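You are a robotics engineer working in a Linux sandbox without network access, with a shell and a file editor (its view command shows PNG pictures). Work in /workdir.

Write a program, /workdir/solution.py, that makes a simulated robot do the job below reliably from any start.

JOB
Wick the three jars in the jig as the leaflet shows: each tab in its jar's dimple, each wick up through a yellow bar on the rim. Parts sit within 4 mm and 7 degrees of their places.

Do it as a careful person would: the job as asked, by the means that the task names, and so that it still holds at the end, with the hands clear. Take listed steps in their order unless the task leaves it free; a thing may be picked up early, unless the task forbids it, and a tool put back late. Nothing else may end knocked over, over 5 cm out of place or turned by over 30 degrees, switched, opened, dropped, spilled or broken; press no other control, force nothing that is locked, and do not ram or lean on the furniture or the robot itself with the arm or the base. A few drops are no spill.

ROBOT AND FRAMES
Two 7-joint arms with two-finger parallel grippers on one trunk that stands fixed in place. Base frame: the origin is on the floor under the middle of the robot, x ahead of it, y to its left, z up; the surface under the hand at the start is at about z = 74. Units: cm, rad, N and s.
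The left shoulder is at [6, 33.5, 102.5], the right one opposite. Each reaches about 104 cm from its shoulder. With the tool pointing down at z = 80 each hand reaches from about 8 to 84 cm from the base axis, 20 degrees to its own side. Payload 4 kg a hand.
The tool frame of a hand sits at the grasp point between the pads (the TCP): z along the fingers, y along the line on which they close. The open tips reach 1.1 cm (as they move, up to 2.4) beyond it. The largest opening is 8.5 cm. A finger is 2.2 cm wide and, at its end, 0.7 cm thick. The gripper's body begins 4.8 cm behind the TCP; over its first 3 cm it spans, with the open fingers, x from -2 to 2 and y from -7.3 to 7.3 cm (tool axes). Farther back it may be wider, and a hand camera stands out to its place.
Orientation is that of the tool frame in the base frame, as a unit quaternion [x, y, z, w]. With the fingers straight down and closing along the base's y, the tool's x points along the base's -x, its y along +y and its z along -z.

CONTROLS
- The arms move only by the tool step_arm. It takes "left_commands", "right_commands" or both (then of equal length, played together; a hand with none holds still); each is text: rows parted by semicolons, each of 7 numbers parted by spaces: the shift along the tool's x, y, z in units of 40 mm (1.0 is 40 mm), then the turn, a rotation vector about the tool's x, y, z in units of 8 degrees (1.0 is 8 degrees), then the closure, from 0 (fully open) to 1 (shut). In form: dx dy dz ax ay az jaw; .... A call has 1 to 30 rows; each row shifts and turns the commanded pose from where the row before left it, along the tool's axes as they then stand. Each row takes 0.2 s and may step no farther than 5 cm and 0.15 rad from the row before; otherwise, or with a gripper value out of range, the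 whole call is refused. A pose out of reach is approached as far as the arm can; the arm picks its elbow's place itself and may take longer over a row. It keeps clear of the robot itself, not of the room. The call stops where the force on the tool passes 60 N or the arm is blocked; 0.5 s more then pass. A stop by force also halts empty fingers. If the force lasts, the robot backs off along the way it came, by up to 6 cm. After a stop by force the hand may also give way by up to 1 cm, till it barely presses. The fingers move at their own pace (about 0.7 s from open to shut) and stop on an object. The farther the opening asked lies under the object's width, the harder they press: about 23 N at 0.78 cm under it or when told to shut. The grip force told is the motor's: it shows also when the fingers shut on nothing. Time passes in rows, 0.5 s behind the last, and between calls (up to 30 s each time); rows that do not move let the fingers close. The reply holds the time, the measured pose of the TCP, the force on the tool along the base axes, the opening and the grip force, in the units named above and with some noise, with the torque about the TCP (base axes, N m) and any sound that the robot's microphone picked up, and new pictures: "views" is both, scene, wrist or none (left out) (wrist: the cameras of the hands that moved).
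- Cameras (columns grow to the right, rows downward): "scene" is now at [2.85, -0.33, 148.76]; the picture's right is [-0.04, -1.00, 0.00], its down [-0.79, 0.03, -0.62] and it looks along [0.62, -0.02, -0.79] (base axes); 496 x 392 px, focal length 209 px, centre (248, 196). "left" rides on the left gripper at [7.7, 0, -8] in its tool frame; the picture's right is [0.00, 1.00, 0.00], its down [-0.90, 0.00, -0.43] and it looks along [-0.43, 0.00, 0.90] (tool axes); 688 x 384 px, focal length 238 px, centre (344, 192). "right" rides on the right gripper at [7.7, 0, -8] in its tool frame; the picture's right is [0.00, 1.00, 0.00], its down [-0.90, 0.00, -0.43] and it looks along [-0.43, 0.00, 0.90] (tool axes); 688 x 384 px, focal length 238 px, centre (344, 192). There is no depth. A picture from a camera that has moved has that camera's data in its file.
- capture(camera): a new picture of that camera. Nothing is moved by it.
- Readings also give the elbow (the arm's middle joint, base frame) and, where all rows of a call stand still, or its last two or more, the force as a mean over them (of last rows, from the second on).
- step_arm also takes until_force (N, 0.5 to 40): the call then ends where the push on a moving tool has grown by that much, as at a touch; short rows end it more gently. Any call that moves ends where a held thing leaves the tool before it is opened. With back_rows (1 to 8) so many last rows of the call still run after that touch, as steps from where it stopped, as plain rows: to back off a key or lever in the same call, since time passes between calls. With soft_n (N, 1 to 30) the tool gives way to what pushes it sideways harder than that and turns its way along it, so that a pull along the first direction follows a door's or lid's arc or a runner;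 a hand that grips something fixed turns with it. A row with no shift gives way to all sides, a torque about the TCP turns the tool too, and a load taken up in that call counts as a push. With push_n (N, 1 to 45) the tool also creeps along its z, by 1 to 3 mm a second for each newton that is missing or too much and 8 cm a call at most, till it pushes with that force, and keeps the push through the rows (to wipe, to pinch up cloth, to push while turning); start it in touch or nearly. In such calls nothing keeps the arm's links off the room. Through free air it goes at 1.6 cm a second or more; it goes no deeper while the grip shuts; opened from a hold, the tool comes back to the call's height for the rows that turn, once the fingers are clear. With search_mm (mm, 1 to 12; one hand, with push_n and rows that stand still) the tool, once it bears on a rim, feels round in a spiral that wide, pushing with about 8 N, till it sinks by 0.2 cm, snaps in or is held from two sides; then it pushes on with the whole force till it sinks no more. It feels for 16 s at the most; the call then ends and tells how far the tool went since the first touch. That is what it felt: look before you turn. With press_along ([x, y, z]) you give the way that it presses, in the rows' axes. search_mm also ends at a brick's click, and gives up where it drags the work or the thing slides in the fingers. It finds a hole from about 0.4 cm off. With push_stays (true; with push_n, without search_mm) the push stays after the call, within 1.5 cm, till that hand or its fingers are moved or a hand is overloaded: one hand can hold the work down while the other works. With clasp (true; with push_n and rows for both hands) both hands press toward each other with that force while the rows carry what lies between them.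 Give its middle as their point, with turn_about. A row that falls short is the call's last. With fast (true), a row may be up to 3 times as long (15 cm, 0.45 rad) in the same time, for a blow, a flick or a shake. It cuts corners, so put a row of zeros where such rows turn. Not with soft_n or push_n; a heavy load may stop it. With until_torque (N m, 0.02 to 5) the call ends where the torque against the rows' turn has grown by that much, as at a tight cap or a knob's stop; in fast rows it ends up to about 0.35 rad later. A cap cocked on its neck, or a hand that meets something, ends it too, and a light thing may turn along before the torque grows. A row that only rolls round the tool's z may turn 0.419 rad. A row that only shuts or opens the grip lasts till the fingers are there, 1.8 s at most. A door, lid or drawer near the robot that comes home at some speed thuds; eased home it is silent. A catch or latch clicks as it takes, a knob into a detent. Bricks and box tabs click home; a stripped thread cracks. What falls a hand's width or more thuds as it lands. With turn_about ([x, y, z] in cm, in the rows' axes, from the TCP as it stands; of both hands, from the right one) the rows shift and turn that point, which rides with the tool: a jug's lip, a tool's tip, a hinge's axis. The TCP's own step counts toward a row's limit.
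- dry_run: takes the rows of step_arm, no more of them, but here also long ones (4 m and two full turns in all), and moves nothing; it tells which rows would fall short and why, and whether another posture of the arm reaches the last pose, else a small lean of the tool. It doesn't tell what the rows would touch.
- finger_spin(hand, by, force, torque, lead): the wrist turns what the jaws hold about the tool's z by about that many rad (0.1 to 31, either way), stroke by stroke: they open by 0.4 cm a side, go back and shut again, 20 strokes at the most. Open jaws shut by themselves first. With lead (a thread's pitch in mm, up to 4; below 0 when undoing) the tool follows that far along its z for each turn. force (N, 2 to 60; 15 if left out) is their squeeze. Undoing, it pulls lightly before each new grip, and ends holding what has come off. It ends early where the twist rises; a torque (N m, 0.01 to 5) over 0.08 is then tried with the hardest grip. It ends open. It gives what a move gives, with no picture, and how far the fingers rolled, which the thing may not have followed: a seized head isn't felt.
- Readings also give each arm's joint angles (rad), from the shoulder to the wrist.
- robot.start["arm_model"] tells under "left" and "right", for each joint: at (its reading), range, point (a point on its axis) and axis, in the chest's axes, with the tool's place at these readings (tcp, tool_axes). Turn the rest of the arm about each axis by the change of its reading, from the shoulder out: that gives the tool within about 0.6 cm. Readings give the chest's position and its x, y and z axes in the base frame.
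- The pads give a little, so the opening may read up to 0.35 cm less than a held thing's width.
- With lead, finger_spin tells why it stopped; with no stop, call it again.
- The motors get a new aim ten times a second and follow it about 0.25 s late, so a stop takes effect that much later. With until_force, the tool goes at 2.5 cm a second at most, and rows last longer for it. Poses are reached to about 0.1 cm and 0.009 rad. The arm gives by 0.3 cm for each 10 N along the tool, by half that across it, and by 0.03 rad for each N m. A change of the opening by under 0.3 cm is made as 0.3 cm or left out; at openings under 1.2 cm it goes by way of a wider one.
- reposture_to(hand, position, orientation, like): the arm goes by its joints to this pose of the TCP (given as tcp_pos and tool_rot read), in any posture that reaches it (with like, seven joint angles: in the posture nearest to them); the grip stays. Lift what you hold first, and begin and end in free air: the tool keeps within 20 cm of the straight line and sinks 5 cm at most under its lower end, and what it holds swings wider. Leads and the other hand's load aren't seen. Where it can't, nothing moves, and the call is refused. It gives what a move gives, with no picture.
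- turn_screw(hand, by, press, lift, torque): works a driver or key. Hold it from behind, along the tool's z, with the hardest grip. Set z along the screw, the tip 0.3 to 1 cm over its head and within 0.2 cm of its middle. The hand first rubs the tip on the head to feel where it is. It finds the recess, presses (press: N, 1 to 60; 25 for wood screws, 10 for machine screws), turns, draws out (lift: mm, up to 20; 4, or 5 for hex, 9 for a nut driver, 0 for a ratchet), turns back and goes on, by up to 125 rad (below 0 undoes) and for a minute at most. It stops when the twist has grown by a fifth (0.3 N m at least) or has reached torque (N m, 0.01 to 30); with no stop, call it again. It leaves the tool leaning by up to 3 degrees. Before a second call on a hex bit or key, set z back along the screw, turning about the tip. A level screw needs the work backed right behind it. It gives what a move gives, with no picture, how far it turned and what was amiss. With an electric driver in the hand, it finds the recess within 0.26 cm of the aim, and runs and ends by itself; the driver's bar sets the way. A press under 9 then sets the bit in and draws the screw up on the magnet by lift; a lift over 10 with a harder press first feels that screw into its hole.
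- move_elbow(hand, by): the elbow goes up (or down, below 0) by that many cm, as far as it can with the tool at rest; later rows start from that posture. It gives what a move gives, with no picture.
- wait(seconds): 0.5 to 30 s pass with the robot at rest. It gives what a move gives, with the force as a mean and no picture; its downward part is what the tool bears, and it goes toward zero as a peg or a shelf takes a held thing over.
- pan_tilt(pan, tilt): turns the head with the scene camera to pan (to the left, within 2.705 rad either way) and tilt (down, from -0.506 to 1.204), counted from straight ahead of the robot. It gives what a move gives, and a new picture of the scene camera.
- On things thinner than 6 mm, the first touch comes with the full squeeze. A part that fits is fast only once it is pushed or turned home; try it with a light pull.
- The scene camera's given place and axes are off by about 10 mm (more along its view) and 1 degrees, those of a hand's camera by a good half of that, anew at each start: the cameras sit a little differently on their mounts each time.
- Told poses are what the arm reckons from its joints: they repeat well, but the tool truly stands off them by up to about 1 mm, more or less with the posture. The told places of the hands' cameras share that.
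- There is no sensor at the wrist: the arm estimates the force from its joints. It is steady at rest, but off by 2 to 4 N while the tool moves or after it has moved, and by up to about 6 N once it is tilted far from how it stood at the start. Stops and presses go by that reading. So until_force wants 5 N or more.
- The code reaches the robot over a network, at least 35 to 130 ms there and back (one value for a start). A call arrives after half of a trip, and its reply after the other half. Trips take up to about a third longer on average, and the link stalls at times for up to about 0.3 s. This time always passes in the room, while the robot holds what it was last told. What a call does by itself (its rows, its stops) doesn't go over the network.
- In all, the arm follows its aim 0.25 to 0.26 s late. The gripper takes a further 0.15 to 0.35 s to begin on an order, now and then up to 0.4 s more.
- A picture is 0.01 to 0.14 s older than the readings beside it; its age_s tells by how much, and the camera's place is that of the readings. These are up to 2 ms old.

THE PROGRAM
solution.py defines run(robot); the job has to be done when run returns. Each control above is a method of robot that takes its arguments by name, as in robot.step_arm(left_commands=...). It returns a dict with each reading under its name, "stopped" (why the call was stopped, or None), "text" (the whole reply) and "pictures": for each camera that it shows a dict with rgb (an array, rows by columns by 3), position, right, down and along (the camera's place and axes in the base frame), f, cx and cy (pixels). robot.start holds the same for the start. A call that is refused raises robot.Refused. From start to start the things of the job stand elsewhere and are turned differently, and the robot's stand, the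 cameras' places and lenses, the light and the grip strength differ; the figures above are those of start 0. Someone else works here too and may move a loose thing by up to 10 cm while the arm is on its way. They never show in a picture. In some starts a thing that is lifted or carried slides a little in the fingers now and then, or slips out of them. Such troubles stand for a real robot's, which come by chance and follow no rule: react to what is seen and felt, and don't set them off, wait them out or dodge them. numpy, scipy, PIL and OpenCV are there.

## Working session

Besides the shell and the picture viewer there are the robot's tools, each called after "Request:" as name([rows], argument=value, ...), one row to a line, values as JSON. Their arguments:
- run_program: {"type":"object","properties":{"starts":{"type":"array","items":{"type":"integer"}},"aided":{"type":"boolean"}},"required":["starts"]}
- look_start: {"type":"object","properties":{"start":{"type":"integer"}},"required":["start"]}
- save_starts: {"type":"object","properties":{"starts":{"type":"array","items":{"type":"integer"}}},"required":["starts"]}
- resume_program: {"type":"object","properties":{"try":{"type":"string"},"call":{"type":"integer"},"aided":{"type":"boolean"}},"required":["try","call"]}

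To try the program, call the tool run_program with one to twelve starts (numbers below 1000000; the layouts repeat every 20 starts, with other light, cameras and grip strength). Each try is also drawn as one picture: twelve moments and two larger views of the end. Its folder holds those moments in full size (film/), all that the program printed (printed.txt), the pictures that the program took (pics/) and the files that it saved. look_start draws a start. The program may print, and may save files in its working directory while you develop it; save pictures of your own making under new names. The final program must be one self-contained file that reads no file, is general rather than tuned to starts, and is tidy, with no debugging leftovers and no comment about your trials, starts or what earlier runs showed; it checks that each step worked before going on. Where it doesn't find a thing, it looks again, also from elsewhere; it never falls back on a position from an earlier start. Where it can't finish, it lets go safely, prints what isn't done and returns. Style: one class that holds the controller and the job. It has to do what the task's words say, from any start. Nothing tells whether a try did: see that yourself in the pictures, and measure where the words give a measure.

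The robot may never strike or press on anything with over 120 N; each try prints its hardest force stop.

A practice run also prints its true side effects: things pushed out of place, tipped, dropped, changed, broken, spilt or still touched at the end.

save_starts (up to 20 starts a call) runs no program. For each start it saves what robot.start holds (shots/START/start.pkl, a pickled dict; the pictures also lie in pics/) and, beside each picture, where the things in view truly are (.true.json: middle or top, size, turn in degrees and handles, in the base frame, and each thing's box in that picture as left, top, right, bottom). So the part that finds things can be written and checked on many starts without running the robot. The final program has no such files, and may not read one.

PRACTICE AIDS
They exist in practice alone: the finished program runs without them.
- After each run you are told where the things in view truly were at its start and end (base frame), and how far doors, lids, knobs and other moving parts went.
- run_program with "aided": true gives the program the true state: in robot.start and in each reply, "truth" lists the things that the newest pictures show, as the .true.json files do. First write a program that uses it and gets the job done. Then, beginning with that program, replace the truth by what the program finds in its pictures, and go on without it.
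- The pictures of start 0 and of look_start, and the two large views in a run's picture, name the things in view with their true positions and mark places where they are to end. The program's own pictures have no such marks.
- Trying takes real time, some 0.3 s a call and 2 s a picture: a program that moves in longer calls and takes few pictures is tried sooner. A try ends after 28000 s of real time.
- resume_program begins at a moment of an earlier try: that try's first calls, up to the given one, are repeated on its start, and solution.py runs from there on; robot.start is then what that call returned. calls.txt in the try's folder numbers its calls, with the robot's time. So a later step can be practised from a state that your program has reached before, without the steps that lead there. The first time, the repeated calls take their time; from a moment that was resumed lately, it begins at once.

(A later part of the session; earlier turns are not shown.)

```bash
cd /workdir && cat src/d_look.py
```

```text
    # ------------------------------------------------------------------ looking

    def known(self, kind):
        return [thing for thing in self.things if thing.kind == kind]

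    def loose(self, kind):
        """The known parts of a kind that are not in their places."""
        return [part for part in self.known(kind)
                if not any(station.parts.get(kind) is part for station in self.stations)]

    def note(self, kind, at, axes):
        self.things.append(Record(kind=kind, at=at, axes=axes, misses=0))
        return self.things[-1]

    def forget(self, *things):
        self.things = [thing for thing in self.things if not any(thing is other for other in things)]

    def look(self, hand):
        self.send(hand, [(np.zeros(3), np.zeros(3))] * 2, views="wrist")
        view = make_view(self.reading["pictures"][hand], self.mount[hand], self.pose(hand),
                         self.reading[hand + "_finger_gap"])
        return tint(hide_hand(view, 2 if self.load else 4), self.wood[hand])

    def tour(self, hand, centre, vantages=VANTAGES):
        """Views of the table round a point, from several sides."""
        side, views = SIDE[hand], []
        inward = unit(np.array([58.0, 20.0 * side, centre[2] + 1e-3]) - centre) * [1, 1, 0]
        self.set_gap(hand, FULL_GAP)
        for heading, lean, (x, y, z) in vantages:
            plans = []
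            for shift, swing in itertools.product((0, 4, 8, 12), (0, -25, 25, -50, 50)):
                axes = tool_axes((heading * side + swing) * DEG, lean * DEG)
                place = centre + [x, y * side, z] + shift * inward - axes @ CAMERA
                if self.clearance(place[None], axes[None], FULL_GAP)[0] > 2:
                    plans.append(Record(poses=[(place, axes)], cost=shift / 4 + abs(swing) / 25))
            plan = self.choose(hand, plans)
            if plan and self.travel(hand, plan):
                views.append(self.look(hand))
        return views

    def glance(self, hand):
        """Two slanting views of what the hand has just let go of, from above it."""
        (place, axes), views = self.aim[hand], []
        for angle in (135, 225, 180, 100, 260, 50, 310):
            there = place + 9 * level(bearing(np.cross(UP, axes[:, 1])) + angle * DEG)
            if (self.follow(hand, self.joints(hand)[None], there, axes, 5)[1][0] > 0
                    and self.clearance(np.linspace(self.aim[hand][0], there, 6), axes[None], FULL_GAP).min() > 1):
                self.move(hand, there)
                views.append(self.look(hand))
            if len(views) == 2:
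                break
        return views or [self.look(hand)]

    def survey(self, hand):
        """Find the tray on a hand's side, calibrate that hand's camera over it, and find the parts."""
        side = SIDE[hand]
        for x, y in ((53, 22), (58, 34), (58, 10), (44, 22)):
            views = self.tour(hand, np.array([x, y * side, self.table]), OVERVIEW)
            if not views:
                continue
            self.wood[hand] = wood_colour(views, self.table)
            trays = [tray for tray in find_trays([tint(views[0], self.wood[hand])], self.table)
                     if side * tray[0][1] > 0]
            if not trays:
                continue
            tray, yaw = trays[-(side > 0)]
            if hand == "right":
                self.find_room(views, tray)
            centre = tray - [4, 3 * side, 0]
            views += self.tour(hand, centre)
            if len(views) < 4:
                continue
            self.mount[hand], specks, misfit = calibrate(views, centre, self.table + TRAY_FLOOR)
            on_tray = np.linalg.norm(specks - tray, axis=1) < 10
            if misfit > 0.4 or on_tray.sum() < 15:
                self.mount[hand] = np.zeros(6)
                continue
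            table = np.percentile(specks[on_tray, 2], 15) - TRAY_FLOOR
            if abs(table - self.table) > 0.3:
                self.table = table
            self.wood[hand] = wood_colour(views, self.table)
            views = [tint(view, self.wood[hand]) for view in views]
            tray, yaw = next((new for new in find_trays(views, self.table) if np.linalg.norm(new[0] - tray) < 5),
                             (tray, yaw))
            self.note("tray", tray, spin(yaw))
            if not self.locate_jig(hand, views):
                return False
            for kind in KINDS:
                if HAND_FOR[kind] == hand:
                    self.scan(kind, views, centre)
                    if len(self.known(kind)) < 3:
                        self.search(hand, kind, centre)
            return True
        return False

    def find_room(self, views, tray):
        """The wall to the right of the right tray, and the leaflet behind the middle of the table."""
        at, _, score = find_border(views, tray - [0, 16, 0], -np.pi / 2, 30, 36, edge)
        self.wall = at[1] + 1 if score > 0.45 else tray[1] - 28
        at, yaw, score = find_border(views, np.array([68, tray[1] + 22, self.table]), 0.0, 25, 14, to_paper)
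        self.forget(*self.known("leaflet"))
        if score > 0.4:
            self.note("leaflet", at + [-0.5, 6, 0], spin(yaw))

    def follow_trays(self, views, centre):
        """Note where a tray near this point now stands, if it has been moved."""
        for at, yaw in find_trays(views, self.table):
            tray = min(self.known("tray"), key=lambda tray: np.linalg.norm(tray.at - at))
            moved = np.linalg.norm(tray.at - at) + 10 * abs(wrap(yaw - bearing(tray.axes[:, 0]), np.pi))
            if 1.5 < moved < 25 and np.linalg.norm(at - centre) < 20:
                tray.at, tray.axes = at, spin(yaw)

    def locate_jig(self, hand, views):
        """Find the jig anywhere between the trays; what stands in it is taken to have gone with it."""
        for y in (0, 10, -10, None):
            empty = [station.slot for station in self.stations if not station.parts]
            filled = [station.slot for station in self.stations if station.parts]
            at, axes, score = find_jig(views, self.table, (60, 2), (18, 24), empty, filled)
            if score > 0.5:
                self.jig = self.jig or self.note("jig", at, axes)
                self.shift_jig(at, axes)
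                return True
            if y is None:
                return False
            views = self.tour(hand, np.array([60.0, y, self.table]))

    def shift_jig(self, at, axes):
        swing, before = spin(bearing(axes[:, 0]) - bearing(self.jig.axes[:, 0])), self.jig.at
        for thing in [self.jig, *(part for station in self.stations for part in station.parts.values())]:
            thing.at, thing.axes = at + swing @ (thing.at - before), swing @ thing.axes

    def refit_jig(self, views):
        empty = [station.slot for station in self.stations if not station.parts]
        spread = np.array([0.4, 0.4, 0, 0, 0, 0.03]) / (2 if len(views) == 1 else 1)
        at, axes, score = fit_contours(views, jig_contours(empty), self.jig.at, self.jig.axes, spread)
        if score > 0.42:
            self.shift_jig(at, axes)
        return score > 0.42

    def refit(self, part, views, contours=None, least=0.48):
        """Follow a part's small shifts over the table; tells whether it is still seen there."""
        fallen = tilt(part.axes) > 45 * DEG
        if part.kind == "bar":
            fits = [fit_bar(views, part.at, part.axes, (1, 1, 0, 0, 0, 0.3))]
            if not self.load:
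                rolled = resting_bars(views, middle(part), bearing(part.axes[:, 0]), self.support(middle(part)))
                fits += [(at, axes, score - 0.1) for at, axes, score in rolled]
            at, axes, score = best_of(fits)
        else:
            shape = wick_contours if part.kind == "wick" else jar_contours if fallen else rim_contours
            at, axes, score = fit_contours(views, contours or shape(), part.at, part.axes,
                                           (0.5, 0.5, 0, 0, 0, 0.1 * fallen))
            score += 0.3 * label_shows(views, at, axes) - 0.1 if shape is jar_contours else 0.0
        if score > least:
            part.at, part.axes = at, axes
        return score > least

    def footing(self, points):
        """The height at which an upright jar or wick would stand at these points."""
        height = np.where(beside(self.jig, points) < 0, heights(self.jig)[1], self.floor(points))
        for station in self.stations:
            seat = self.seat("jar", station)
            inside = np.linalg.norm((points - seat)[..., :2], axis=-1) < 2.0
            height = np.where(inside, seat[2] + (DIMPLE_FLOOR + 0.2) * bool(station.parts), height)
        return height

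    def support(self, spot):
        """The height of what a bar with its middle near this spot most likely rests on."""
        tops = [heights(thing)[1] for thing in (self.jig, *self.known("jar")) if beside(thing, spot) < 0]
        return min([self.floor(spot), *tops, *(top - BAR_FEET for top in tops[1:])],
                   key=lambda height: abs(height + 0.9 - spot[2]))

    def scan(self, kind, views, centre, half=18.0):
        """Find anew the loose parts of a kind round a point."""
        def take(fits, least):
            for at, axes, score in sorted(fits, key=lambda fit: -fit[2]):
                spot = middle(Record(kind=kind, at=at, axes=axes))
                if (score > least and len(self.known(kind)) < 3
                        and all(distance_to(part, spot) > apart for part in self.known(kind))
                        and all(distance_to(leaflet, spot) > 0.5 for leaflet in self.known("leaflet"))):
                    self.note(kind, at, axes)

        apart = {"jar": 2.2, "wick": 0.5, "bar": 0.4}[kind]
        before = [part for part in self.loose(kind) if np.abs(middle(part) - centre)[:2].max() < half - 4]
        self.forget(*before)
        points = grid(centre, half, 0.2, self.table)
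        points[..., 2] = self.footing(points)
        if kind == "bar":
            take(find_bars(views, centre, half, self.table, self.support), 0.6)
        elif kind == "jar":
            take(find_upright(views, rim_contours, points), 0.53)
            if len(self.known(kind)) < 3:
                take(find_fallen_jars(views, centre, half, self.table), 0.62)
        else:
            take(find_upright(views, wick_contours, points), 0.5)
            if len(self.known(kind)) < 3:
                take(find_fallen_wicks(views, centre, half, self.table), 0.56)
        for old, new in itertools.product(before, self.loose(kind)):
            if np.linalg.norm(middle(old) - middle(new)) < 1:
                new.misses = old.misses

    def search(self, hand, kind, near):
        """Look for the parts of a kind, first round a point and then farther afield."""
        near = np.array([*near[:2], self.table])
        farther = [np.array([x, y * SIDE[hand], self.table]) for x in (44, 66) for y in (-14, 12, 36)]
        for centre in [near, *sorted(farther, key=lambda spot: np.linalg.norm(spot - near))]:
            views = self.tour(hand, centre)
            if len(views) >= 3:
                self.follow_trays(views, centre)
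                self.scan(kind, views, centre)
                if len(self.known(kind)) == 3:
                    return

    # ------------------------------------------------------------------ checking

    def seat(self, kind, station):
        """Where a part of this kind belongs at a station."""
        if kind == "jar":
            return self.jig.at + self.jig.axes @ [station.slot * POCKET_PITCH, 0, POCKET_FLOOR]
        return station.parts["jar"].at + UP * (DIMPLE_FLOOR if kind == "wick" else JAR_HEIGHT - BAR_FEET)

    def jar_is_seated(self, station, views):
        jar = station.parts["jar"]
        return self.refit(jar, views, least=0.45) and np.linalg.norm(jar.at - self.seat("jar", station)) < 0.5

    def wick_is_seated(self, station, views):
        wick, seat = station.parts["wick"], self.seat("wick", station)
        wick.at, wick.axes, _ = fit_contours(views, wick_contours(), seat, np.eye(3), (0.3, 0.3, 0, 0.1, 0.1, 0))
        return (trace(views, stick_contours(), wick.at[None], wick.axes)[0] > 0.4
                and np.linalg.norm(wick.at - seat) < 0.33 and tilt(wick.axes) < 5 * DEG)

    def bar_is_seated(self, station, views):
        bar, seat = station.parts["bar"], self.seat("bar", station)
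        across = self.jig.axes @ spin(np.pi / 2)
        bar.at, bar.axes, score = fit_bar(views, seat, across, (0.5, 0.5, 0.1, 0.03, 0.03, 0.2))
        under = bar.at + self.seat("wick", station) - seat
        tip = fit_contours(views, stick_contours(16, 6.8), under, np.eye(3), (0.12, 0.12, 0, 0, 0, 0))[2]
        station.threaded = station.threaded or tip > 0.35
        return (score > 0.6 and station.threaded and np.linalg.norm(bar.at - seat) < 0.37
                and abs(bar.axes[2, 0]) < 3 * DEG and abs(bar.axes[:, 0] @ self.jig.axes[:, 0]) < 6 * DEG)

    def judge(self, station, views):
        """Whether a station's topmost part is in its place; None if these views don't show."""
        kind = KINDS[len(station.parts) - 1]
        height = {"jar": JAR_HEIGHT, "wick": 5.0, "bar": 1.0}[kind]
        spots = self.seat(kind, station) + circle(2.0, height, 8)[0]
        views = [view for view in views if in_sight(view, spots).mean() > 0.8]
        if not views:
            return None
        if kind != "jar":
            self.refit(station.parts["jar"], views)
        test = {"jar": self.jar_is_seated, "wick": self.wick_is_seated, "bar": self.bar_is_seated}[kind]
        return test(station, views)

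    def verify(self, hand, station, views):
        """Check a station's topmost part, in doubt from closer by; one that is amiss is loose again."""
        if not station.parts or self.strays(station) or self.judge(station, views):
            return True
        views = self.tour(hand, self.seat("jar", station), INSPECTION)
        if len(views) < 2 or self.judge(station, views):
            return True
        station.parts.popitem()
        return False

    def strays(self, station):
        """The loose parts that are in the way at a station, the highest first."""
        seat = self.seat("jar", station)
        near = [part for kind in KINDS for part in self.loose(kind)
                if distance_to(part, np.array([*seat[:2], middle(part)[2]])) < JAR_RADIUS + 0.5]
        return sorted(near, key=lambda part: (part.kind != "bar", -middle(part)[2]))

    def inspect(self, hand):
        """Look the whole jig over; tells whether all that was placed is still in its place."""
        self.park(HANDS[hand == "left"])
        views = self.tour(hand, self.jig.at, INSPECTION)
        if len(views) >= 2 and not self.refit_jig(views):
            self.locate_jig(hand, views)
        for station in self.stations:
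            kind = KINDS[len(station.parts) - 1]
            if not self.verify(hand, station, views):
                self.search(hand, kind, self.seat("jar", station))
                return False
        return True
```

```bash
cd /workdir && cat src/b1_views.py src/b2_find.py
```

```text
# ---------------------------------------------------------------------- pictures


def blur(image, sigma):
    return cv2.GaussianBlur(image, (0, 0), sigma)


def place_camera(view, mount):
    """Put a view's camera where it is told to be, corrected by the mount's shift and turn."""
    place, axes = view.told
    view.place, view.axes = place + axes @ mount[:3], axes @ turn(mount[3:])
    return view


def project(view, points):
    seen = (points - view.place) @ view.axes
    return view.f * seen[..., :2] / np.maximum(seen[..., 2:], 0.5) + view.centre


def rays(view, pixels):
    flat = (pixels - view.centre) / view.f
    return unit(np.concatenate([flat, np.ones_like(flat[..., :1])], -1) @ view.axes.T)


def on_plane(view, pixels, height):
    """Where the rays through these pixels meet a level plane."""
    ways = rays(view, pixels)
    return view.place + ways * (height - view.place[2]) / np.minimum(ways[..., 2:], -0.05)


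def pick(image, pixels, how=cv2.INTER_LINEAR):
    """The image's values at these pixels; zero outside."""
    flat = pixels.reshape(-1, 2).astype(np.float32)
    padded = np.concatenate([flat, np.zeros((-len(flat) % 512, 2), np.float32)])
    values = cv2.remap(image, padded.reshape(-1, 512, 2), None, how)
    return values.reshape(len(padded), -1)[:len(flat)].reshape(pixels.shape[:-1] + image.shape[2:])


def in_sight(view, points):
    return pick(view.free, project(view, points), cv2.INTER_NEAREST) > 0


def grid(centre, half, step, height):
    """A level lattice of points; its first index runs along x."""
    half = np.broadcast_to(half, 2)
    x, y = (centre[i] + step * np.arange(-int(half[i] / step), int(half[i] / step) + 1)
            for i in range(2))
    return np.stack(np.broadcast_arrays(x[:, None], y[None], height), -1)


def peak_offset(before, at, after):
    return (before - after) / (2 * np.minimum(before - 2 * at + after, -1e-9))


def hide_hand(view, margin):
    """Mark the pixels that the hand's own fingers and body leave free."""
    view.free = np.zeros(view.rgb.shape[:2], np.uint8)
    view.free[4:-4, 4:-4] = 1
    if view.tool is None:
        return view
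    place, axes = view.tool
    tip, half = tip_reach(view.gap), view.gap / 2
    knuckle = 4.6 + 0.32 * view.gap
    pad = [(tip, 1.1, half, half + 0.7), (tip - 1.1, 1.1, half, half + 1.35),
           (tip - 3.8, 1.1, half, half + 1.4)]
    link = [(tip - 3.7, 1.9, half, half + 1.2), (-6.6, 1.9, 0.8, 2.2)]
    outer = [(tip - 3.5, 1.4, half + 0.7, half + 2.0), (-6.0, 1.7, 2.0, knuckle + 0.7),
             (-7.5, 1.7, 1.0, knuckle + 0.7)]
    palm = [(-6.2, 3.6, 0.0, 1.2), (-8.0, 3.8, 0.0, 3.8)]
    for piece in (pad, link, outer, palm):
        for side in (-1, 1):
            corners = np.array([(x, side * y, z) for z, wide, *ys in piece
                                for x in (-wide, wide) for y in ys])
            hull = cv2.convexHull(np.round(project(view, place + corners @ axes.T)).astype(np.int32))
            cv2.fillPoly(view.free, [hull], 0)
            cv2.polylines(view.free, [hull], True, 0, 2 * margin)
    return view


def tint(view, wood):
    """Colour channels in which the table's wood reads zero."""
    red, green, blue = np.moveaxis(view.log - wood.astype(np.float32), 2, 0)
    view.teal, view.yellow = green - red, (red + green) / 2 - blue
    view.colour = np.dstack([view.light, 1.5 * view.teal, 1.5 * view.yellow])
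    view.bright_yellow = np.log((np.exp((red + green) / 2) + 50) / (np.exp(blue) + 50))
    return view


def wood_colour(views, table):
    """The table's colour in these views, apart from its brightness."""
    points = grid((55.0, 0.0), (22.0, 45.0), 1.0, table)
    colours = np.concatenate([pick(view.log, project(view, points))[in_sight(view, points)]
                              for view in views])
    colours -= colours.mean(1, keepdims=True)
    return np.median(colours[colours[:, 0] - colours[:, 1] > -0.15], 0)


def make_view(picture, mount, tool=None, gap=None):
    """A picture with its camera and, for a hand's camera, that hand's pose and opening."""
    told = (np.array(picture["position"], float),
            np.array([picture["right"], picture["down"], picture["along"]], float).T)
    view = Record(told=told, f=float(picture["f"]), rgb=np.asarray(picture["rgb"]), tool=tool, gap=gap,
                  centre=np.array([picture["cx"], picture["cy"]]) - 0.5)
    view.log = np.log(blur(view.rgb.astype(np.float32), 0.6) + 12)
    view.light = view.log.mean(2)
    return hide_hand(place_camera(view, mount), 4)


def match_specks(views, centre, height, reach):
    """Pixels (speck, view, 2) at which specks of the work surface appear, and which were seen."""
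    step, patch = 0.09, 12
    reach = int(reach / step)
    points = grid(centre, 26.0, step, height)
    plans, usable = [], []
    for view in views:
        plan = blur(pick(view.light, project(view, points), cv2.INTER_CUBIC), 1.0)
        plans.append(plan - blur(plan, 6.0))
        usable.append(cv2.erode(in_sight(view, points).astype(np.uint8),
                                np.ones((3 * patch, 3 * patch)), borderValue=0))
    inside = np.zeros_like(usable[0])
    inside[reach + patch:-reach - patch, reach + patch:-reach - patch] = 1
    pixels, seen = [], []
    for first in (0, 1):
        corners = cv2.goodFeaturesToTrack(plans[first], 200, 0.005, 12, blockSize=9,
                                          mask=usable[first] * inside)
        for j, i in corners[:, 0].astype(int):
            template = plans[first][i - patch:i + patch + 1, j - patch:j + patch + 1]
            pixels.append(np.zeros((len(views), 2)))
            seen.append(np.zeros(len(views), bool))
            for k, view in enumerate(views):
                wide = patch + reach
                fit = cv2.matchTemplate(plans[k][i - wide:i + wide + 1, j - wide:j + wide + 1],
                                        template, cv2.TM_CCOEFF_NORMED)
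                a, b = np.unravel_index(fit.argmax(), fit.shape)
                if (fit[a, b] > 0.8 and 0 < min(a, b) and max(a, b) < 2 * reach
                        and usable[k][i + a - reach, j + b - reach]):
                    shift = [a - reach + peak_offset(*fit[a - 1:a + 2, b]),
                             b - reach + peak_offset(*fit[a, b - 1:b + 2]), 0]
                    pixels[-1][k], seen[-1][k] = project(view, points[i, j] + step * np.array(shift)), True
    enough = np.sum(seen, 1) >= 3
    return np.array(pixels)[enough], np.array(seen)[enough]


def triangulate(views, pixels, seen):
    square, right = 0.0, 0.0
    for k, view in enumerate(views):
        ways = rays(view, pixels[:, k])
        across = (np.eye(3) - ways[:, :, None] * ways[:, None]) * seen[:, k, None, None]
        square, right = square + across, right + across @ view.place
    return np.linalg.solve(square + 1e-9 * np.eye(3), right[..., None])[..., 0]


def settle(misfit, start, scales):
    """Parameters that make a misfit small and stay near zero; misses beyond each scale count little."""
    best, nudges = np.array(start, float), 0.01 * np.eye(len(start))
    for scale in scales:
        miss = misfit(best)
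        slopes = np.stack([misfit(best + nudge) - miss for nudge in nudges]) / 0.01
        weighted = slopes / (1 + (miss / scale) ** 2)
        best = best - np.linalg.solve(weighted @ slopes.T + np.eye(len(best)), weighted @ miss + best)
    return best


def calibrate(views, centre, height):
    """The camera's mount that makes these views agree, the specks' places and the misfit in pixels."""
    change, spread, noise = np.zeros(6), np.repeat([0.6, 0.6 * DEG], 3), 0.3

    def misfit(change):
        for view in views:
            place_camera(view, change * spread)
        specks = triangulate(views, pixels, seen)
        misses = np.stack([project(view, specks) for view in views], 1) - pixels
        return misses[seen].ravel() / noise

    for reach, scales in ((3.5, np.geomspace(15, 1.5, 12)), (0.6, np.geomspace(3, 1, 8))):
        pixels, seen = match_specks(views, centre, height, reach)
        change = settle(misfit, change, scales)
        left = noise * np.median(np.abs(misfit(change)))
    for view in views:
        hide_hand(view, 4)
    return change * spread, triangulate(views, pixels, seen), left


# ---------------------------------------------------------------------- shapes in pictures


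def circle(radius, height, count, centre=0.0):
    """Points and tangents of a level circle in a part's own frame."""
    angles = (np.arange(count) + 0.5) * 2 * np.pi / count
    return np.stack([radius * level(angles) + [centre, 0.0, height], level(angles + np.pi / 2)])


def line(start, end, count):
    points = np.linspace(start, end, count)
    return np.stack([points, np.broadcast_to(unit(points[-1] - points[0]), points.shape)])


def edge(view, before, at, after):
    step = np.linalg.norm(pick(view.colour, before) - pick(view.colour, after), axis=-1)
    return step / (step + 0.2)


def stripe(view, before, at, after):
    before, at, after = (pick(view.colour, pixels) for pixels in (before, at, after))
    step = np.linalg.norm(at - (before + after) / 2, axis=-1)
    return step / (step + 0.12)


def even_stripe(view, before, at, after):
    """A stripe with much the same colour on both sides."""
    before, at, after = (pick(view.colour, pixels) for pixels in (before, at, after))
    step = np.linalg.norm(at - (before + after) / 2, axis=-1) - 0.4 * np.linalg.norm(before - after, axis=-1)
    return step / (np.abs(step) + 0.12)


def trace(views, contours, at, axes):
    """How well a part's contours show, from 0 to 1, for a batch of its poses.

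    A contour is a curve, the measure to take across it, and how far to either side to look.
    """
    total, count = 0.0, 0.0
    for curve, measure, width in contours:
        points, tangents = curve[:, None] @ np.swapaxes(axes, -1, -2)
        points = points + at[:, None]
        for view in views:
            pixels = project(view, points)
            way = (project(view, points + 0.2 * tangents) - pixels) / 0.2
            scale = view.f / np.maximum((points - view.place) @ view.axes[:, 2], 1.0)
            length = np.linalg.norm(way, axis=-1) + 1e-6
            side = way[..., ::-1] * [1, -1] * (np.hypot(width * scale, 1.3) / length)[..., None]
            weight = pick(view.free, pixels, cv2.INTER_NEAREST) * np.minimum(2.5 * length / scale, 1) ** 2
            total = total + (weight * measure(view, pixels - side, pixels, pixels + side)).sum(1)
            count = count + weight.sum(1)
    return total / np.maximum(count, 0.33 * len(views) * sum(c[0].shape[1] for c in contours))


def rim_contours(count=64):
    rim = JAR_HEIGHT - 0.05
    return [(circle(JAR_RADIUS - 0.16, rim, count), stripe, 0.2),
            (circle(JAR_RADIUS + 0.04, rim, count * 2 // 3), edge, 0.0)]


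def jar_contours(count=40):
    """Foot, label and rim, which show however a jar lies."""
    return [(circle(JAR_RADIUS, z, count), edge, 0.0) for z in (0.05, *JAR_LABEL, JAR_HEIGHT)]


def tab_contours(count=32):
    return [(circle(TAB_RADIUS, 0.1, count), edge, 0.0)]


def stick_contours(count=28, low=1.0):
    return [(line(low * UP, (WICK_LENGTH - 0.3) * UP, count), even_stripe, 0.25)]


def wick_contours(count=40):
    return tab_contours(count // 2) + stick_contours(count)


def pocket_contours(slots, count=40):
    return [(circle(POCKET_MOUTH, JIG_HEIGHT, count, slot * POCKET_PITCH), edge, 0.0) for slot in slots]


def jig_contours(empty):
    """The jig's upper outline and the mouths of its empty pockets."""
    (long, wide), top = JIG_HALF, JIG_HEIGHT
    sides = [line((1 - long, s * wide, top), (long - 1, s * wide, top), 36) for s in (-1, 1)]
    sides += [line((s * long, 1 - wide, top), (s * long, wide - 1, top), 24) for s in (-1, 1)]
    return [(np.concatenate(sides, 1), edge, 0.0)] + pocket_contours(empty)


def climb(score, start, step, halvings=5):
    """The nearest summit of a score that takes batches of parameters, and its height."""
    best, step = np.array(start, float), np.array(step, float)
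    moves = np.stack(np.meshgrid(*[[0, -1, 1]] * len(best), indexing="ij"), -1).reshape(-1, len(best))
    for _ in range(halvings + 1):
        for _ in range(4):
            values = score(best + moves * step)
            best = best + moves[values.argmax()] * step
            if values.argmax() == 0:
                break
        step = step / 2
    return best, values.max()


def fit_contours(views, contours, at, axes, spread):
    """Fit contours near a pose; `spread` is how far it may shift and turn, by base axis."""
    spread = np.array(spread, float)
    free = np.flatnonzero(spread)
    pivot = np.concatenate([curve[0] for curve, _, _ in contours]).mean(0)
    lever = max(np.linalg.norm(curve[0] - pivot, axis=1).max() for curve, _, _ in contours)

    def poses(values):
        change = np.zeros((len(values), 6))
        change[:, free] = values
        turned = turn(change[:, 3:]) @ axes
        return at + axes @ pivot + change[:, :3] - turned @ pivot, turned

    def score(values):
        return trace(views, contours, *poses(values)) - 0.04 * ((values / spread[free]) ** 2).sum(1)

    starts = np.zeros((13 * 13, len(free)))
    starts[:, :2] = grid((0, 0), 6, 1, 0.0).reshape(-1, 3)[:, :2] * spread[:2] / 4
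    best, _ = climb(score, starts[score(starts).argmax()], np.repeat([0.12, 0.15 / lever], 3)[free], 3)
    at, axes = poses(best[None])
    return at[0], axes[0], trace(views, contours, at, axes)[0]


def sweep(views, contours, points):
    """How well the contours of an upright part show at each point of a lattice."""
    flat = points.reshape(-1, 3)
    return np.concatenate([trace(views, contours, flat[i:i + 2000], np.eye(3))
                           for i in range(0, len(flat), 2000)]).reshape(points.shape[:-1])


def summits(values, apart, count):
    """Indices of the highest local maxima of a map, the best first."""
    found = np.argwhere(values == ndimage.maximum_filter(values, 2 * apart + 1))
    return [tuple(i) for i in found[np.argsort(-values[tuple(found.T)])][:count]]


def bar_blocks():
    """The corners of the bar's body and of its two feet."""
    arc = 0.4 * level(np.array([0, 45, 90]) * DEG)[:, :2] + BAR_HALF - 0.4
    body = [(a * x, b * y, z) for x, y in arc for a in (-1, 1) for b in (-1, 1)
            for z in (BAR_FEET, BAR_HEIGHT)]
    feet = [[(side * x, y, z) for x in (0.8, 2.25) for y in (-0.55, 0.55) for z in (0.0, 1.0)]
            for side in (-1, 1)]
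    return [np.array(block) for block in (body, *feet)]


BAR_BLOCKS = bar_blocks()


def bar_hulls(view, at, axes):
    """Corners and outward normals of the polygons that make up a bar's silhouette."""
    hulls = [cv2.convexHull(project(view, at + block @ axes.T).astype(np.float32))[:, 0]
             for block in BAR_BLOCKS]
    return [(hull, unit(np.roll(hull, -1, 0) - hull)[:, ::-1] * [1, -1]) for hull in hulls]


def beyond(hulls, pixels):
    """How far these pixels lie outside all of the polygons."""
    return np.min([(pixels @ normals.T - (hull * normals).sum(1)).max(1) for hull, normals in hulls], 0)


def yellow_borders(view, at, axes, reach):
    """Where the yellow ends near the visible silhouette of a bar at this pose, and how clearly."""
    hulls, scale = bar_hulls(view, at, axes), view.f / np.linalg.norm(at - view.place)
    pixels, outward = [], []
    for hull, normals in hulls:
        ring = np.concatenate([hull, hull[:1]])
        ends = np.concatenate([[0], np.cumsum(np.linalg.norm(np.diff(ring, axis=0), axis=1))])
        marks = np.arange(0, ends[-1], 0.2 * scale)
        pixels.append(np.stack([np.interp(marks, ends, column) for column in ring.T], 1))
        outward.append(normals[np.searchsorted(ends, marks, "right") - 1])
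    pixels, outward = np.concatenate(pixels), np.concatenate(outward)
    keep = (beyond(hulls, pixels) > -0.1) & (pick(view.free, pixels, cv2.INTER_NEAREST) > 0)
    if not keep.any():
        return np.zeros((0, 2)), np.zeros(0)
    offsets = np.arange(-reach * scale - 2, reach * scale + 2.1, 0.5)
    probes = pixels[keep, None] + offsets[:, None] * outward[keep, None]
    profile = pick(view.bright_yellow, probes)
    step = profile[:, :-6] - profile[:, 6:]
    clarity = step / (np.abs(step) + 0.1) * np.clip(profile[:, :-6] / 0.15, 0, 1)
    best = (clarity + 0.1 * step - 0.1 * np.abs(offsets[3:-3]) / (reach * scale)).argmax(1)
    rows = np.arange(len(best))
    return probes[rows, best + 3], np.maximum(clarity[rows, best], 0)


def fit_bar(views, at, axes, spread):
    """Fit a bar to its yellow borders; `spread` is how far it may shift and turn, by base axis."""
    spread, centre, change = np.array(spread, float), at + axes[:, 2], np.zeros(6)

    def pose(change):
        turned = turn(change[3:] * spread[3:]) @ axes
        return centre + change[:3] * spread[:3] - turned[:, 2], turned

    def misses(change):
        return np.concatenate([beyond(bar_hulls(view, *pose(change)), pixels)
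                               / (0.8 + 0.04 * view.f / np.linalg.norm(centre - view.place))
                               for view, (pixels, _) in zip(views, borders)])

    for reach, scales in ((0.8, (5.0, 3.0, 2.0)), (0.4, (2.0, 1.0)), (0.25, (1.0, 1.0))):
        borders = [yellow_borders(view, *pose(change), reach) for view in views]
        clarity = np.concatenate([clarity for _, clarity in borders])
        if len(clarity) < 25:
            return at, axes, 0.0
        change = settle(lambda change: misses(change) * clarity, change, scales)
    return (*pose(change), np.mean(np.minimum(clarity / 0.7, 1) * np.exp(-misses(change) ** 2 / 2)))
```

```bash
cd /workdir && cat src/b3_scan.py src/z_log.py src/z_drop.py ok.py tr.sh w.py ed.py pl.py
```

```text
# ---------------------------------------------------------------------- searching the table


def mean_over(views, points, channel):
    """The mean of a channel over the views that see each point, and how many do."""
    total, count = 0.0, 0
    for view in views:
        pixels = project(view, points).astype(np.float32)
        seen = pick(view.free, pixels, cv2.INTER_NEAREST)
        total, count = total + seen * pick(channel(view), pixels), count + seen
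    return total / np.maximum(count, 1), count


def find_trays(views, table):
    """Centre and yaw of each teal tray that is seen whole, from right to left."""
    step = 0.25
    points = grid((60.0, 0.0), (35.0, 70.0), step, table + TRAY_LIP - 0.2)
    teal = mean_over(views, points, lambda view: view.teal)[0] > 0.3
    labels, count = ndimage.label(ndimage.binary_opening(teal, iterations=2))
    trays = []
    for label in range(1, count + 1):
        centre, size, angle = cv2.minAreaRect(points[labels == label][:, :2].astype(np.float32))
        if np.abs(np.sort(size) - 2 * np.sort(TRAY_HALF)).max() < 2.0:
            trays.append((np.array([*centre, table]), (angle + 90 * (size[0] < size[1])) * DEG))
    return sorted(trays, key=lambda tray: tray[0][1])


def find_border(views, start, way, span, length, measure):
    """The clearest straight border on the table that crosses a path: a point, its bearing, a score."""
    curve = line((0.0, -length / 2, 0.0), (0.0, length / 2, 0.0), 40)
    far, yaw = (a.ravel() for a in np.meshgrid(np.arange(0, span, 0.15), np.arange(-14, 15, 0.7) * DEG))
    places = start + np.outer(far, level(way))
    scores = trace(views, [(curve, measure, 0.1)], places, spin(way + yaw))
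    return places[scores.argmax()], way + yaw[scores.argmax()], scores.max()


def to_paper(view, before, at, after):
    """A step to something lighter and less brown on the curve's right."""
    step = (pick(view.colour, before) - pick(view.colour, after)) @ np.float32([1.0, 0.0, -1.0])
    return step / (np.abs(step) + 0.3)


def find_jig(views, table, centre, half, empty, filled):
    """The jig, with jars in the filled slots: its place, axes and score."""
    step = 0.25
    points = grid(centre, np.add(half, POCKET_PITCH), step, table)
    mouths = sweep(views, pocket_contours([0], 16), points)
    rims = sweep(views, rim_contours(14), points + POCKET_FLOOR * UP) if filled else None
    places, yaws = [], []
    for yaw in np.arange(-90, 90, 2) * DEG:
        pitch = POCKET_PITCH / step * level(yaw)[:2]
        rows = sum(ndimage.shift(rims if slot in filled else mouths, -slot * pitch, order=1)
                   for slot in (-1, 0, 1))
        for i in summits(rows, 8, 6):
            places.append(points[i])
            yaws.append(yaw)
    contours, axes = jig_contours(empty), spin(np.array(yaws))
    return best_of(fit_contours(views, contours, places[i], axes[i], (0.6, 0.6, 0, 0, 0, 0.06))
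                   for i in np.argsort(-trace(views, contours, np.array(places), axes))[:5])


def find_upright(views, contours, points):
    """Fits of an upright, round part at the likeliest points of a lattice."""
    scores = sweep(views, contours(14), points)
    return [fit_contours(views, contours(), points[i], np.eye(3), (0.4, 0.4, 0, 0, 0, 0))
            for i in summits(scores, 8, 10)]


def find_rods(volume, points, length, count):
    """Middles and directions of straight rods that lie in the highs of a volume."""
    corner, step = points[0, 0, 0], points[1, 0, 0, 0] - points[0, 0, 0, 0]

    def way(angles):
        return np.cos(angles[:, 1:]) * level(angles[:, 0]) + np.sin(angles[:, 1:]) * UP

    def along(rods, share=1.0):
        spots = rods[:, None, :3] + np.linspace(-0.5, 0.5, 15)[:, None] * share * length * way(rods[:, 3:])[:, None]
        return ndimage.map_coordinates(volume, np.moveaxis((spots - corner) / step, -1, 0), order=1).mean(1)

    angles = np.array([(yaw, rise) for rise in np.arange(0, 90, 7) * DEG
                       for yaw in np.arange(0, 2 * np.pi, 7 * DEG / np.cos(rise))])
    seeds = []
    for i in summits(volume, 3, 150):
        rods = np.column_stack([np.tile(points[i], (len(angles), 1)), angles])
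        scores = along(rods, 0.5)
        seeds.append((scores.max(), rods[scores.argmax()]))
    found = []
    for score, seed in sorted(seeds, key=lambda seed: -seed[0]):
        if score < 0.2 or len(found) == count:
            break
        if any(abs((seed[:3] - at) @ to) < length / 2 + 0.3
               and np.linalg.norm(np.cross(seed[:3] - at, to)) < 3 * step for at, to in found):
            continue
        slid = seed + np.outer(np.linspace(-0.5, 0.5, 21) * length, [*way(seed[None, 3:])[0], 0, 0])
        rod = climb(along, slid[along(slid).argmax()], (step, step, step, 0.06, 0.06), 2)[0]
        found.append((rod[:3], way(rod[None, 3:])[0]))
    return found


def lattice(centre, half, step, low, high):
    return np.stack([grid(centre, half, step, z) for z in np.arange(low, high, step)], 2)


def best_of(fits):
    return max(fits, key=lambda fit: fit[2])


def resting_bars(views, spot, yaw, support):
    """Fits of a bar that rests on each of its long faces in turn."""
    for quarter in range(4):
        axes = spin(yaw) @ turn([quarter * np.pi / 2, 0, 0])
        rest = np.array([*spot[:2], support + half_height("bar", axes)])
        yield fit_bar(views, rest - axes[:, 2] * BAR_HEIGHT / 2, axes, (1, 1, 0, 0, 0, 0.3))


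def find_bars(views, centre, half, table, support):
    """Fits of bars that rest on any of their long faces, or lie aslant."""
    points = lattice(centre, half, 0.4, table, table + 12)
    share, count = mean_over(views, points, lambda view: (view.yellow > 0.3).astype(np.float32))
    volume = ndimage.gaussian_filter(((share > 0.75) & (count > 1)).astype(np.float32), 1.2)
    fits = []
    for spot, way in find_rods(volume, points, 2 * BAR_HALF[0], 8):
        tries = list(resting_bars(views, spot, bearing(way), support(spot)))
        for quarter in range(4):
            axes = spin(bearing(way)) @ turn([0, -np.arcsin(way[2]), 0]) @ turn([quarter * np.pi / 2, 0, 0])
            at, axes, score = fit_bar(views, spot - axes[:, 2] * 0.9, axes, (1, 1, 1, 0.2, 0.2, 0.3))
            tries.append((at, axes, score - 0.2))
        fits.append(best_of(tries))
    return fits


def pointing(way):
    """Axes with z along this way and y level."""
    return spin(bearing(way)) @ turn([0, np.arccos(np.clip(way[2], -1, 1)), 0])


def find_fallen_wicks(views, centre, half, table):
    """Fits of wicks that lie or lean in any direction."""
    def thin_lights(view):
        rise = cv2.morphologyEx(view.light, cv2.MORPH_TOPHAT, np.ones((7, 7)))
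        return blur(rise / (rise + 0.15), 0.8)

    points = lattice(centre, half, 0.2, table, table + 11)
    share, count = mean_over(views, points, thin_lights)
    fits = []
    for spot, way in find_rods(share * (count > 2), points, WICK_LENGTH - 0.6, 10):
        ends = [(spot + (slide - WICK_LENGTH / 2) * to, pointing(to))
                for to in (way, -way) for slide in np.arange(-1.5, 1.6, 0.15)]
        at, axes = (np.array(column) for column in zip(*ends))
        best = trace(views, wick_contours(), at, axes).argmax()
        at, axes, score = fit_contours(views, wick_contours(), at[best], axes[best], (0.4, 0.4, 0.4, 0.1, 0.1, 0))
        fits.append((at, pointing(axes[:, 2]), score))
    return fits


def label_shows(views, at, axes):
    """How clearly a jar at this pose shows its cream label against the glass above it, from 0 to 1."""
    outward = level(np.arange(0, 360, 10) * DEG) @ axes.T
    label, glass = (at + JAR_RADIUS * outward + z * axes[:, 2] for z in (np.mean(JAR_LABEL), 4.6))
    marks = [0.0]
    for view in views:
        facing = ((unit(view.place - label) * outward).sum(1) > 0.25) & in_sight(view, label)
        light, teal, yellow = pick(view.colour, project(view, label)).T
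        cream = (np.abs(teal - 0.15) < 0.25) & (np.abs(yellow + 0.2) < 0.35)
        marks.extend((cream * np.clip((light - pick(view.light, project(view, glass))) / 0.2, 0, 1))[facing])
    return np.mean(marks)


def find_fallen_jars(views, centre, half, table):
    """Fits of jars that lie or lean in any direction."""
    def edges(view):
        steep = np.linalg.norm(cv2.morphologyEx(view.colour, cv2.MORPH_GRADIENT, np.ones((3, 3))), axis=-1)
        return blur(steep / (steep + 0.3), 1.0)

    step, margin, lifts = 0.3, 15, 10
    points = lattice(centre, half + margin * step, step, table, table + 11.7)
    volume = mean_over(views, points, edges)[0]
    size, rings = len(volume) - 2 * margin, np.concatenate([curve[0] for curve, _, _ in jar_contours(14)])
    best, ways = np.zeros((size, size)), np.zeros((size, size, 2, 3))
    for lean in np.arange(18, 100, 12) * DEG:
        for yaw in np.arange(0, 2 * np.pi, 12 * DEG / np.sin(lean)):
            way = np.sin(lean) * level(yaw) + np.cos(lean) * UP
            foot = JAR_RADIUS * np.sin(lean) * UP - JAR_HEIGHT / 2 * way * [1, 1, 0]
            cells = np.round((foot + rings @ pointing(way).T) / step).astype(int) + [margin, margin, 0]
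            scores = sum(volume[i:i + size, j:j + size, k:k + lifts] for i, j, k in cells)
            better = scores.max(2) > best
            best[better], ways[better, 0] = scores.max(2)[better], way
            ways[better, 1] = foot + np.outer(scores.argmax(2)[better] * step, UP)
    fits = []
    for i, j in summits(best, 5, 8):
        way, foot = ways[i, j]
        foot = foot + points[i + margin, j + margin, 0]
        for at, to in ((foot, way), (foot + sum(JAR_LABEL) * way, -way)):
            at, axes, score = fit_contours(views, jar_contours(), at, pointing(to), (0.5, 0.5, 0.5, 0.15, 0.15, 0.15))
            fits.append((at, pointing(axes[:, 2]), score + 0.3 * label_shows(views, at, axes)))
    return fits


# ---- development logging (not part of the final program)
import pickle,time
class Rec:
    def __init__(s,r): s.r=r; s.start=r.start; s.Refused=r.Refused; s.log=[]; s.n=0; s.add(r.start); s.truth=r.start.get('truth')
    def add(s,o):
        if o.get('pictures'):
            s.truth=o.get('truth'); s.log.append(dict({k:v for k,v in o.items() if k not in('pictures','text')},tag='/'.join(STACK[-2:]),n=s.n,pics={c:{k:v for k,v in p.items() if k!='rgb'} for c,p in o['pictures'].items()}))
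    def __getattr__(s,n):
        def f(**kw):
            s.n+=1
            try: o=getattr(s.r,n)(**kw)
            except s.Refused as e: say('!REFUSED',n,str(e)[:150]); raise
            s.add(o)
            if o.get('stopped') and 'as much as was asked' not in o['stopped']: say('!STOP',n,o['stopped'][:80])
            if 'heard' in o['text']: say('!SOUND',o['text'].split('heard')[1][:20].split('\n')[0])
            return o
        return f
STACK=[]; LOG=open('trace.txt','w'); JOB=[]
def fmt(x):
    if isinstance(x,Record):
        if hasattr(x,'kind'): return f'{x.kind}{fmt(x.at)}t{tilt(x.axes)/DEG:.0f}y{bearing(x.axes[:,0])/DEG:.0f}'
        if hasattr(x,'slot'): return f'slot{x.slot}'
        if hasattr(x,'grip'): g=x.grip; b=x.poses[-1][1]; return f'plan(w{g.width} A{bearing(np.cross(UP,g.axes[:,1]))/DEG:.0f} l{np.arctan2(g.axes[2,0],-g.axes[2,2])/DEG:.0f} B{bearing(np.cross(UP,b[:,1]))/DEG:.0f} l{np.arctan2(b[2,0],-b[2,2])/DEG:.0f} to{fmt(x.foot)} c{x.cost:.1f}/{x.total:.1f})'
        return 'R'
    if isinstance(x,np.ndarray): return f'<t{tilt(x)/DEG:.1f}y{bearing(x[:,0])/DEG:.1f}>' if x.shape==(3,3) else '['+' '.join(f'{v:.2f}' for v in x)+']' if x.ndim==1 and len(x)<8 else 'A'
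    if isinstance(x,(float,np.floating)): return f'{x:.2f}'
    if isinstance(x,tuple): return '('+' '.join(map(fmt,x))+')'
    if isinstance(x,list): return f'#{len(x)}' if not x or not isinstance(x[0],tuple) or len(x[0])!=3 or not isinstance(x[0][2],float) else ' '.join(map(fmt,sorted(x,key=lambda f:-f[2])[:5]))
    return str(x)
def say(*a):
    j=JOB[0]; t=f"{j.robot.n} t{j.reading['time']:.0f} "+' '*len(STACK)+' '.join(map(str,a)); LOG.write(t+'\n'); LOG.flush()
    if str(a[0])[0]=='!': print(' '.join(t.replace('.00','').replace('right ','').replace('!','').replace('=plan_','').split(' c')[0].split())[:110])
def logged(f,name,enter=False,loud=lambda a,r:False):
    def g(*a,**k):
        b=[x for x in a if not isinstance(x,WickingJob)]
        if enter: say(('!' if name=='put_down' and a[0].holds() else '')+name,*map(fmt,b))
        STACK.append(name)
        try: r=f(*a,**k)
        finally: STACK.pop()
        if not enter or r is not None: say(('!' if loud(b,r) else '')+'='+name,*([] if enter else [fmt(x) for x in b if isinstance(x,(Record,str))]),fmt(r))
        return r
    return g
_note=WickingJob.note
def note(s,kind,at,axes):
    r=_note(s,kind,at,axes)
    if 'search' in STACK and kind in KINDS:
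        T=[t for l in s.robot.log[-5:] for t in l.get('truth') or [] if t['name'].endswith(kind)]; t=min(T,key=lambda t:np.linalg.norm(t['centre']-middle(r)),default=None)
        if t and (abs(t['tilt']-tilt(axes)/DEG)>10 or np.linalg.norm(t['centre']-middle(r))>.5): say('!SEEN',kind,fmt(middle(r)),f't{tilt(axes)/DEG:.0f} true',t['centre'],t['tilt'])
    return r
WickingJob.note=note
for n in 'survey search scan carry fetch lower_into put_down inspect locate_jig tackle glance tour'.split(): setattr(WickingJob,n,logged(getattr(WickingJob,n),n,True,lambda a,r,n=n:r is False and n not in('carry','tackle')))
for n in 'plan_seating plan_righting plan_shifting jar_is_seated wick_is_seated bar_is_seated note take_aim travel touch_down'.split(): setattr(WickingJob,n,logged(getattr(WickingJob,n),n,False,(lambda a,r:r is not None and 'plan_shifting' not in STACK) if n in('plan_righting','plan_shifting') else lambda a,r:r is not None and not r))
def top(f,name):
    g=logged(f,name)
    return lambda *a,**k:(f if STACK and STACK[-1].startswith('find_') else g)(*a,**k)
for n in 'fit_contours fit_bar find_upright find_bars find_fallen_wicks find_fallen_jars find_jig find_border calibrate'.split(): globals()[n]=top(globals()[n],n)
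_bring=WickingJob.bring
def bring(s,foot,**k):
    r=_bring(s,foot,**k); say('bring',fmt(np.array(foot)),'->',fmt(s.load.part.at),k.get('until_force',''),r); return r
WickingJob.bring=bring
_init=WickingJob.__init__
def init(s,r): _init(s,r); JOB[:]=[s]
WickingJob.__init__=init
_run=run
def run(robot):
    robot=Rec(robot)
    try: _run(robot)
    finally: pickle.dump((robot.log,JOB[0].mount,JOB[0].wood),open('log2.pkl','wb'))

# ---- development only: open the fingers in mid-carry to exercise the recoveries
S=Record(left=None,rng=None,count=dict.fromkeys(KINDS,0),due=None,tilt=0)
TILTS=[0]
_carry=WickingJob.carry
def carry(s,hand,part,plan,station=None):
    if S.rng is None:
        S.rng=np.random.default_rng(int(s.robot.start['pictures']['scene']['rgb'].sum())); S.due={k:S.rng.integers(3) for k in KINDS}
    if station:
        if S.count[part.kind]==S.due[part.kind]:
            P=np.array([p for p,_ in plan.poses[1:6]]); S.left=np.linalg.norm(np.diff(P,axis=0),axis=1).sum()*S.rng.uniform(.3,1.0); S.tilt=S.rng.choice(TILTS)
        S.count[part.kind]+=1
    try: return _carry(s,hand,part,plan,station)
    finally: S.left=None
WickingJob.carry=carry
_send=WickingJob.send
def send(s,hand,rows,**k):
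    if S.left is None or not s.load: return _send(s,hand,rows,**k)
    d=np.cumsum([np.linalg.norm(a) for a,_ in rows])
    if d[-1]<S.left: S.left-=d[-1]; return _send(s,hand,rows,**k)
    i=max(0,int(np.argmax(d>=S.left))-1); S.left=None; rows=rows[:i+3]; n=0
    if S.tilt:
        n=int(abs(S.tilt)/7.5); rows=rows[:i+1]+[(np.zeros(3),np.array([0,np.sign(S.tilt)*7.5*DEG,0]))]*n+[(np.zeros(3),np.zeros(3))]*4; i+=n+1
    J=[float(np.clip(1-g/FULL_GAP,0,1)) for g in(s.gap[hand],s.load.width+1.1)]
    s.reading=s.robot.step_arm(**{hand+'_commands':'; '.join(' '.join(f'{v:.5f}' for v in(*a/4,*b/(8*DEG),J[n>=i])) for n,(a,b) in enumerate(rows))})
    say('!DROP',s.load.part.kind,fmt(s.pose(hand)[0]),S.tilt); s.aim[hand]=s.pose(hand); s.robot.wait(seconds=1); s.move(hand,s.aim[hand][0]+3*UP); s.set_gap(hand,s.gap[hand])
    return 'dropped'
WickingJob.send=send
# verdict + history of moves of jig/trays from the logged truth
import sys,pickle,glob,numpy as np
for run in sorted(sum((glob.glob(f'runs/{a}') for a in sys.argv[1:]),[])):
    log=pickle.load(open(f'{run}/log2.pkl','rb'))[0]; last={}; ev=[]
    for r in log:
        for t in r.get('truth') or []:
            if t['name'] in('jar jig','jar tray','wick tray'):
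                c=np.array([*t['centre'][:2],t['yaw']])
                if t['name'] in last and np.abs(c-last[t['name']][1]).max()>1.01: ev.append(f"{t['name']} {last[t['name']][0]}..{r['n']} by {np.round(c-last[t['name']][1],1)}")
                last[t['name']]=r['n'],c
    x,y,a=last['jar jig'][1]; a=np.radians(a); worst={}
    for s in(-1,0,1):
        p=np.array([x,y])+8.5*s*np.array([np.cos(a),np.sin(a)])
        for name,z in(('candle jar',78.1),('tabbed wick',80.1),('centring bar',81.3)):
            t=next((t for r in log[::-1] for t in r.get('truth') or [] if t['name']==name and np.linalg.norm(t['centre'][:2]-p)<2),None)
            e=(9,9,99,99) if t is None else (np.linalg.norm(t['centre'][:2]-p),abs(t['centre'][2]-z),t['tilt'],abs((t['yaw']-np.degrees(a))%180-90)*('bar' in name))
            worst[name]=np.maximum(worst.get(name,0),e)
    print(run[5:],*(f"{k.split()[1]} xy{v[0]:.2f} z{v[1]:.1f} t{v[2]:.0f}"+(f" y{v[3]:.0f}" if 'bar' in k else '')+' |' for k,v in worst.items()),'; '.join(ev))
#!/bin/bash
# tr.sh run from to  : trace lines between call numbers
awk -v a=$2 -v b=$3 '$1>=a && $1<=b' runs/$1/trace.txt | grep -v "=travel.*True" | grep -v "^[0-9]* t[0-9]*  *fetch\|  carry \|=tour\|  glance\|=glance\|take_aim.*True" | sed -E 's/^([0-9]+) t[0-9]+ +/\1 /; s/fit_contours/fc/; s/<t0.0y0.0> //g' | cut -c1-${4:-170}
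from v import *
_c={}
def L(run):
    if run not in _c:
        log,mount,wood=pickle.load(open(f'runs/{run}/log2.pkl','rb')); files={c:pics(run,c) for c in('left','right','scene')}; out=[]
        for r in log:
            for c in r['pics']:
                if files[c]: out.append((r['n'],c,files[c].pop(0),r))
        _c[run]=out,mount,wood
    return _c[run]
def W(run,a,b=None,tag=''):
    out,mount,wood=L(run); V=[]
    for n,c,f,r in out:
        if a<=n<=(b or a) and c!='scene' and tag in r['tag']:
            p=load(f); p['file']=f; v=tint(mk((r['tag'],c,p,r),mount[c]),wood[c]); v.n=n; v.reading=r; V.append(v)
    return V
def tr(v,name): return [(np.round(t['centre'],2).tolist(),t.get('turn')) for t in v.truth if name in t['name']]
def crop(v,pt,r=70,size=420,draw=None):
    c=project(v,np.array(pt,float)); k=size/(2*r)
    M=np.array([[k,0,size/2-k*c[0]],[0,k,size/2-k*c[1]]]); im=cv2.warpAffine(v.rgb,M,(size,size),flags=cv2.INTER_CUBIC)
    for pts,col in draw or []:
        for p in project(v,np.array(pts,float).reshape(-1,3)): cv2.circle(im,tuple(int(x) for x in np.round((p-c)*k+size/2)),1,col,-1)
    cv2.putText(im,f'{v.n}',(4,16),0,.5,(255,0,0),1); return im
def sub(p,*pairs):
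    s=open(p).read()
    for a,b in pairs:
        assert s.count(a)==1,(p,s.count(a),a)
        s=s.replace(a,b)
    open(p,'w').write(s)
def cut(p,start,end,new):
    s=open(p).read(); i=s.index(start); j=s.index(end,i) if end else len(s)
    open(p,'w').write(s[:i]+new+s[j:])
# offline planner harness: job(n) = WickingJob with the true layout of start n
import pickle,json,glob,time,numpy as np
exec(''.join(open(f'src/{f}.py').read() for f in 'a_head b1_views b2_find b3_scan c_motion d_look e_job'.split()))
def truth(n):
    out=[]
    for f in glob.glob(f'shots/{n}/**/*.true.json',recursive=True):
        d=json.load(open(f)); d=d if isinstance(d,list) else [v for v in d.values() if isinstance(v,list)][0]
        for t in d:
            c=t.get('centre') or t.get('middle')
            if all(t['name']!=u['name'] or np.linalg.norm(np.subtract(c,u['centre']))>.5 for u in out): out.append(dict(t,centre=c))
    return out
def job(n,stage=0):
    j=WickingJob(Record(start=pickle.load(open(f'shots/{n}/start.pkl','rb')))); K={'candle jar':'jar','tabbed wick':'wick','centring bar':'bar','jar jig':'jig','jar tray':'tray','wick tray':'tray'}
    for t in truth(n):
        c=np.array(t['centre']); A=spin(t['yaw']*DEG)
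        if t['name'] in K:
            k=K[t['name']]
            if t['tilt']>45: A=spin(np.pi/2)@turn([-np.pi/2,0,0]); A=A if A[0,2]<0 else spin(np.pi)@A
            if k=='jig': A=spin(wrap(t['yaw']*DEG,np.pi))
            p=j.note(k,c-A[:,2]*BODIES[k][2]/2,A)
            if k=='jig': j.jig=p
            if t['name']=='wick tray': j.wall=c[1]-31
        else: A=spin((t['yaw']+90)*DEG); j.note('leaflet',c*[1,1,0]+74*UP-10.1*A[:,0],A)
    for k in KINDS[:stage]:
        for s,p in zip(j.stations,j.known(k)): p.at=j.seat(k,s); p.axes=np.eye(3); s.parts[k]=p
    j.reading=dict(j.reading)
    for h in HANDS:
        for _ in range(2):
            pl=j.home(h,18. if h=='left' else 4.)
            if pl: j.reading[h+'_joint angles']=pl.posture
    return j
def desc(x):
    if x is None: return None
    g=x.grip; b=x.poses[-1][1]; return f'w{g.width} A{bearing(np.cross(UP,g.axes[:,1]))/DEG:.0f} l{np.arctan2(g.axes[2,0],-g.axes[2,2])/DEG:.0f} B{bearing(np.cross(UP,b[:,1]))/DEG:.0f} l{np.arctan2(b[2,0],-b[2,2])/DEG:.0f} to{np.round(x.foot[:2])} c{x.cost:.1f}/{x.total:.1f}'
```

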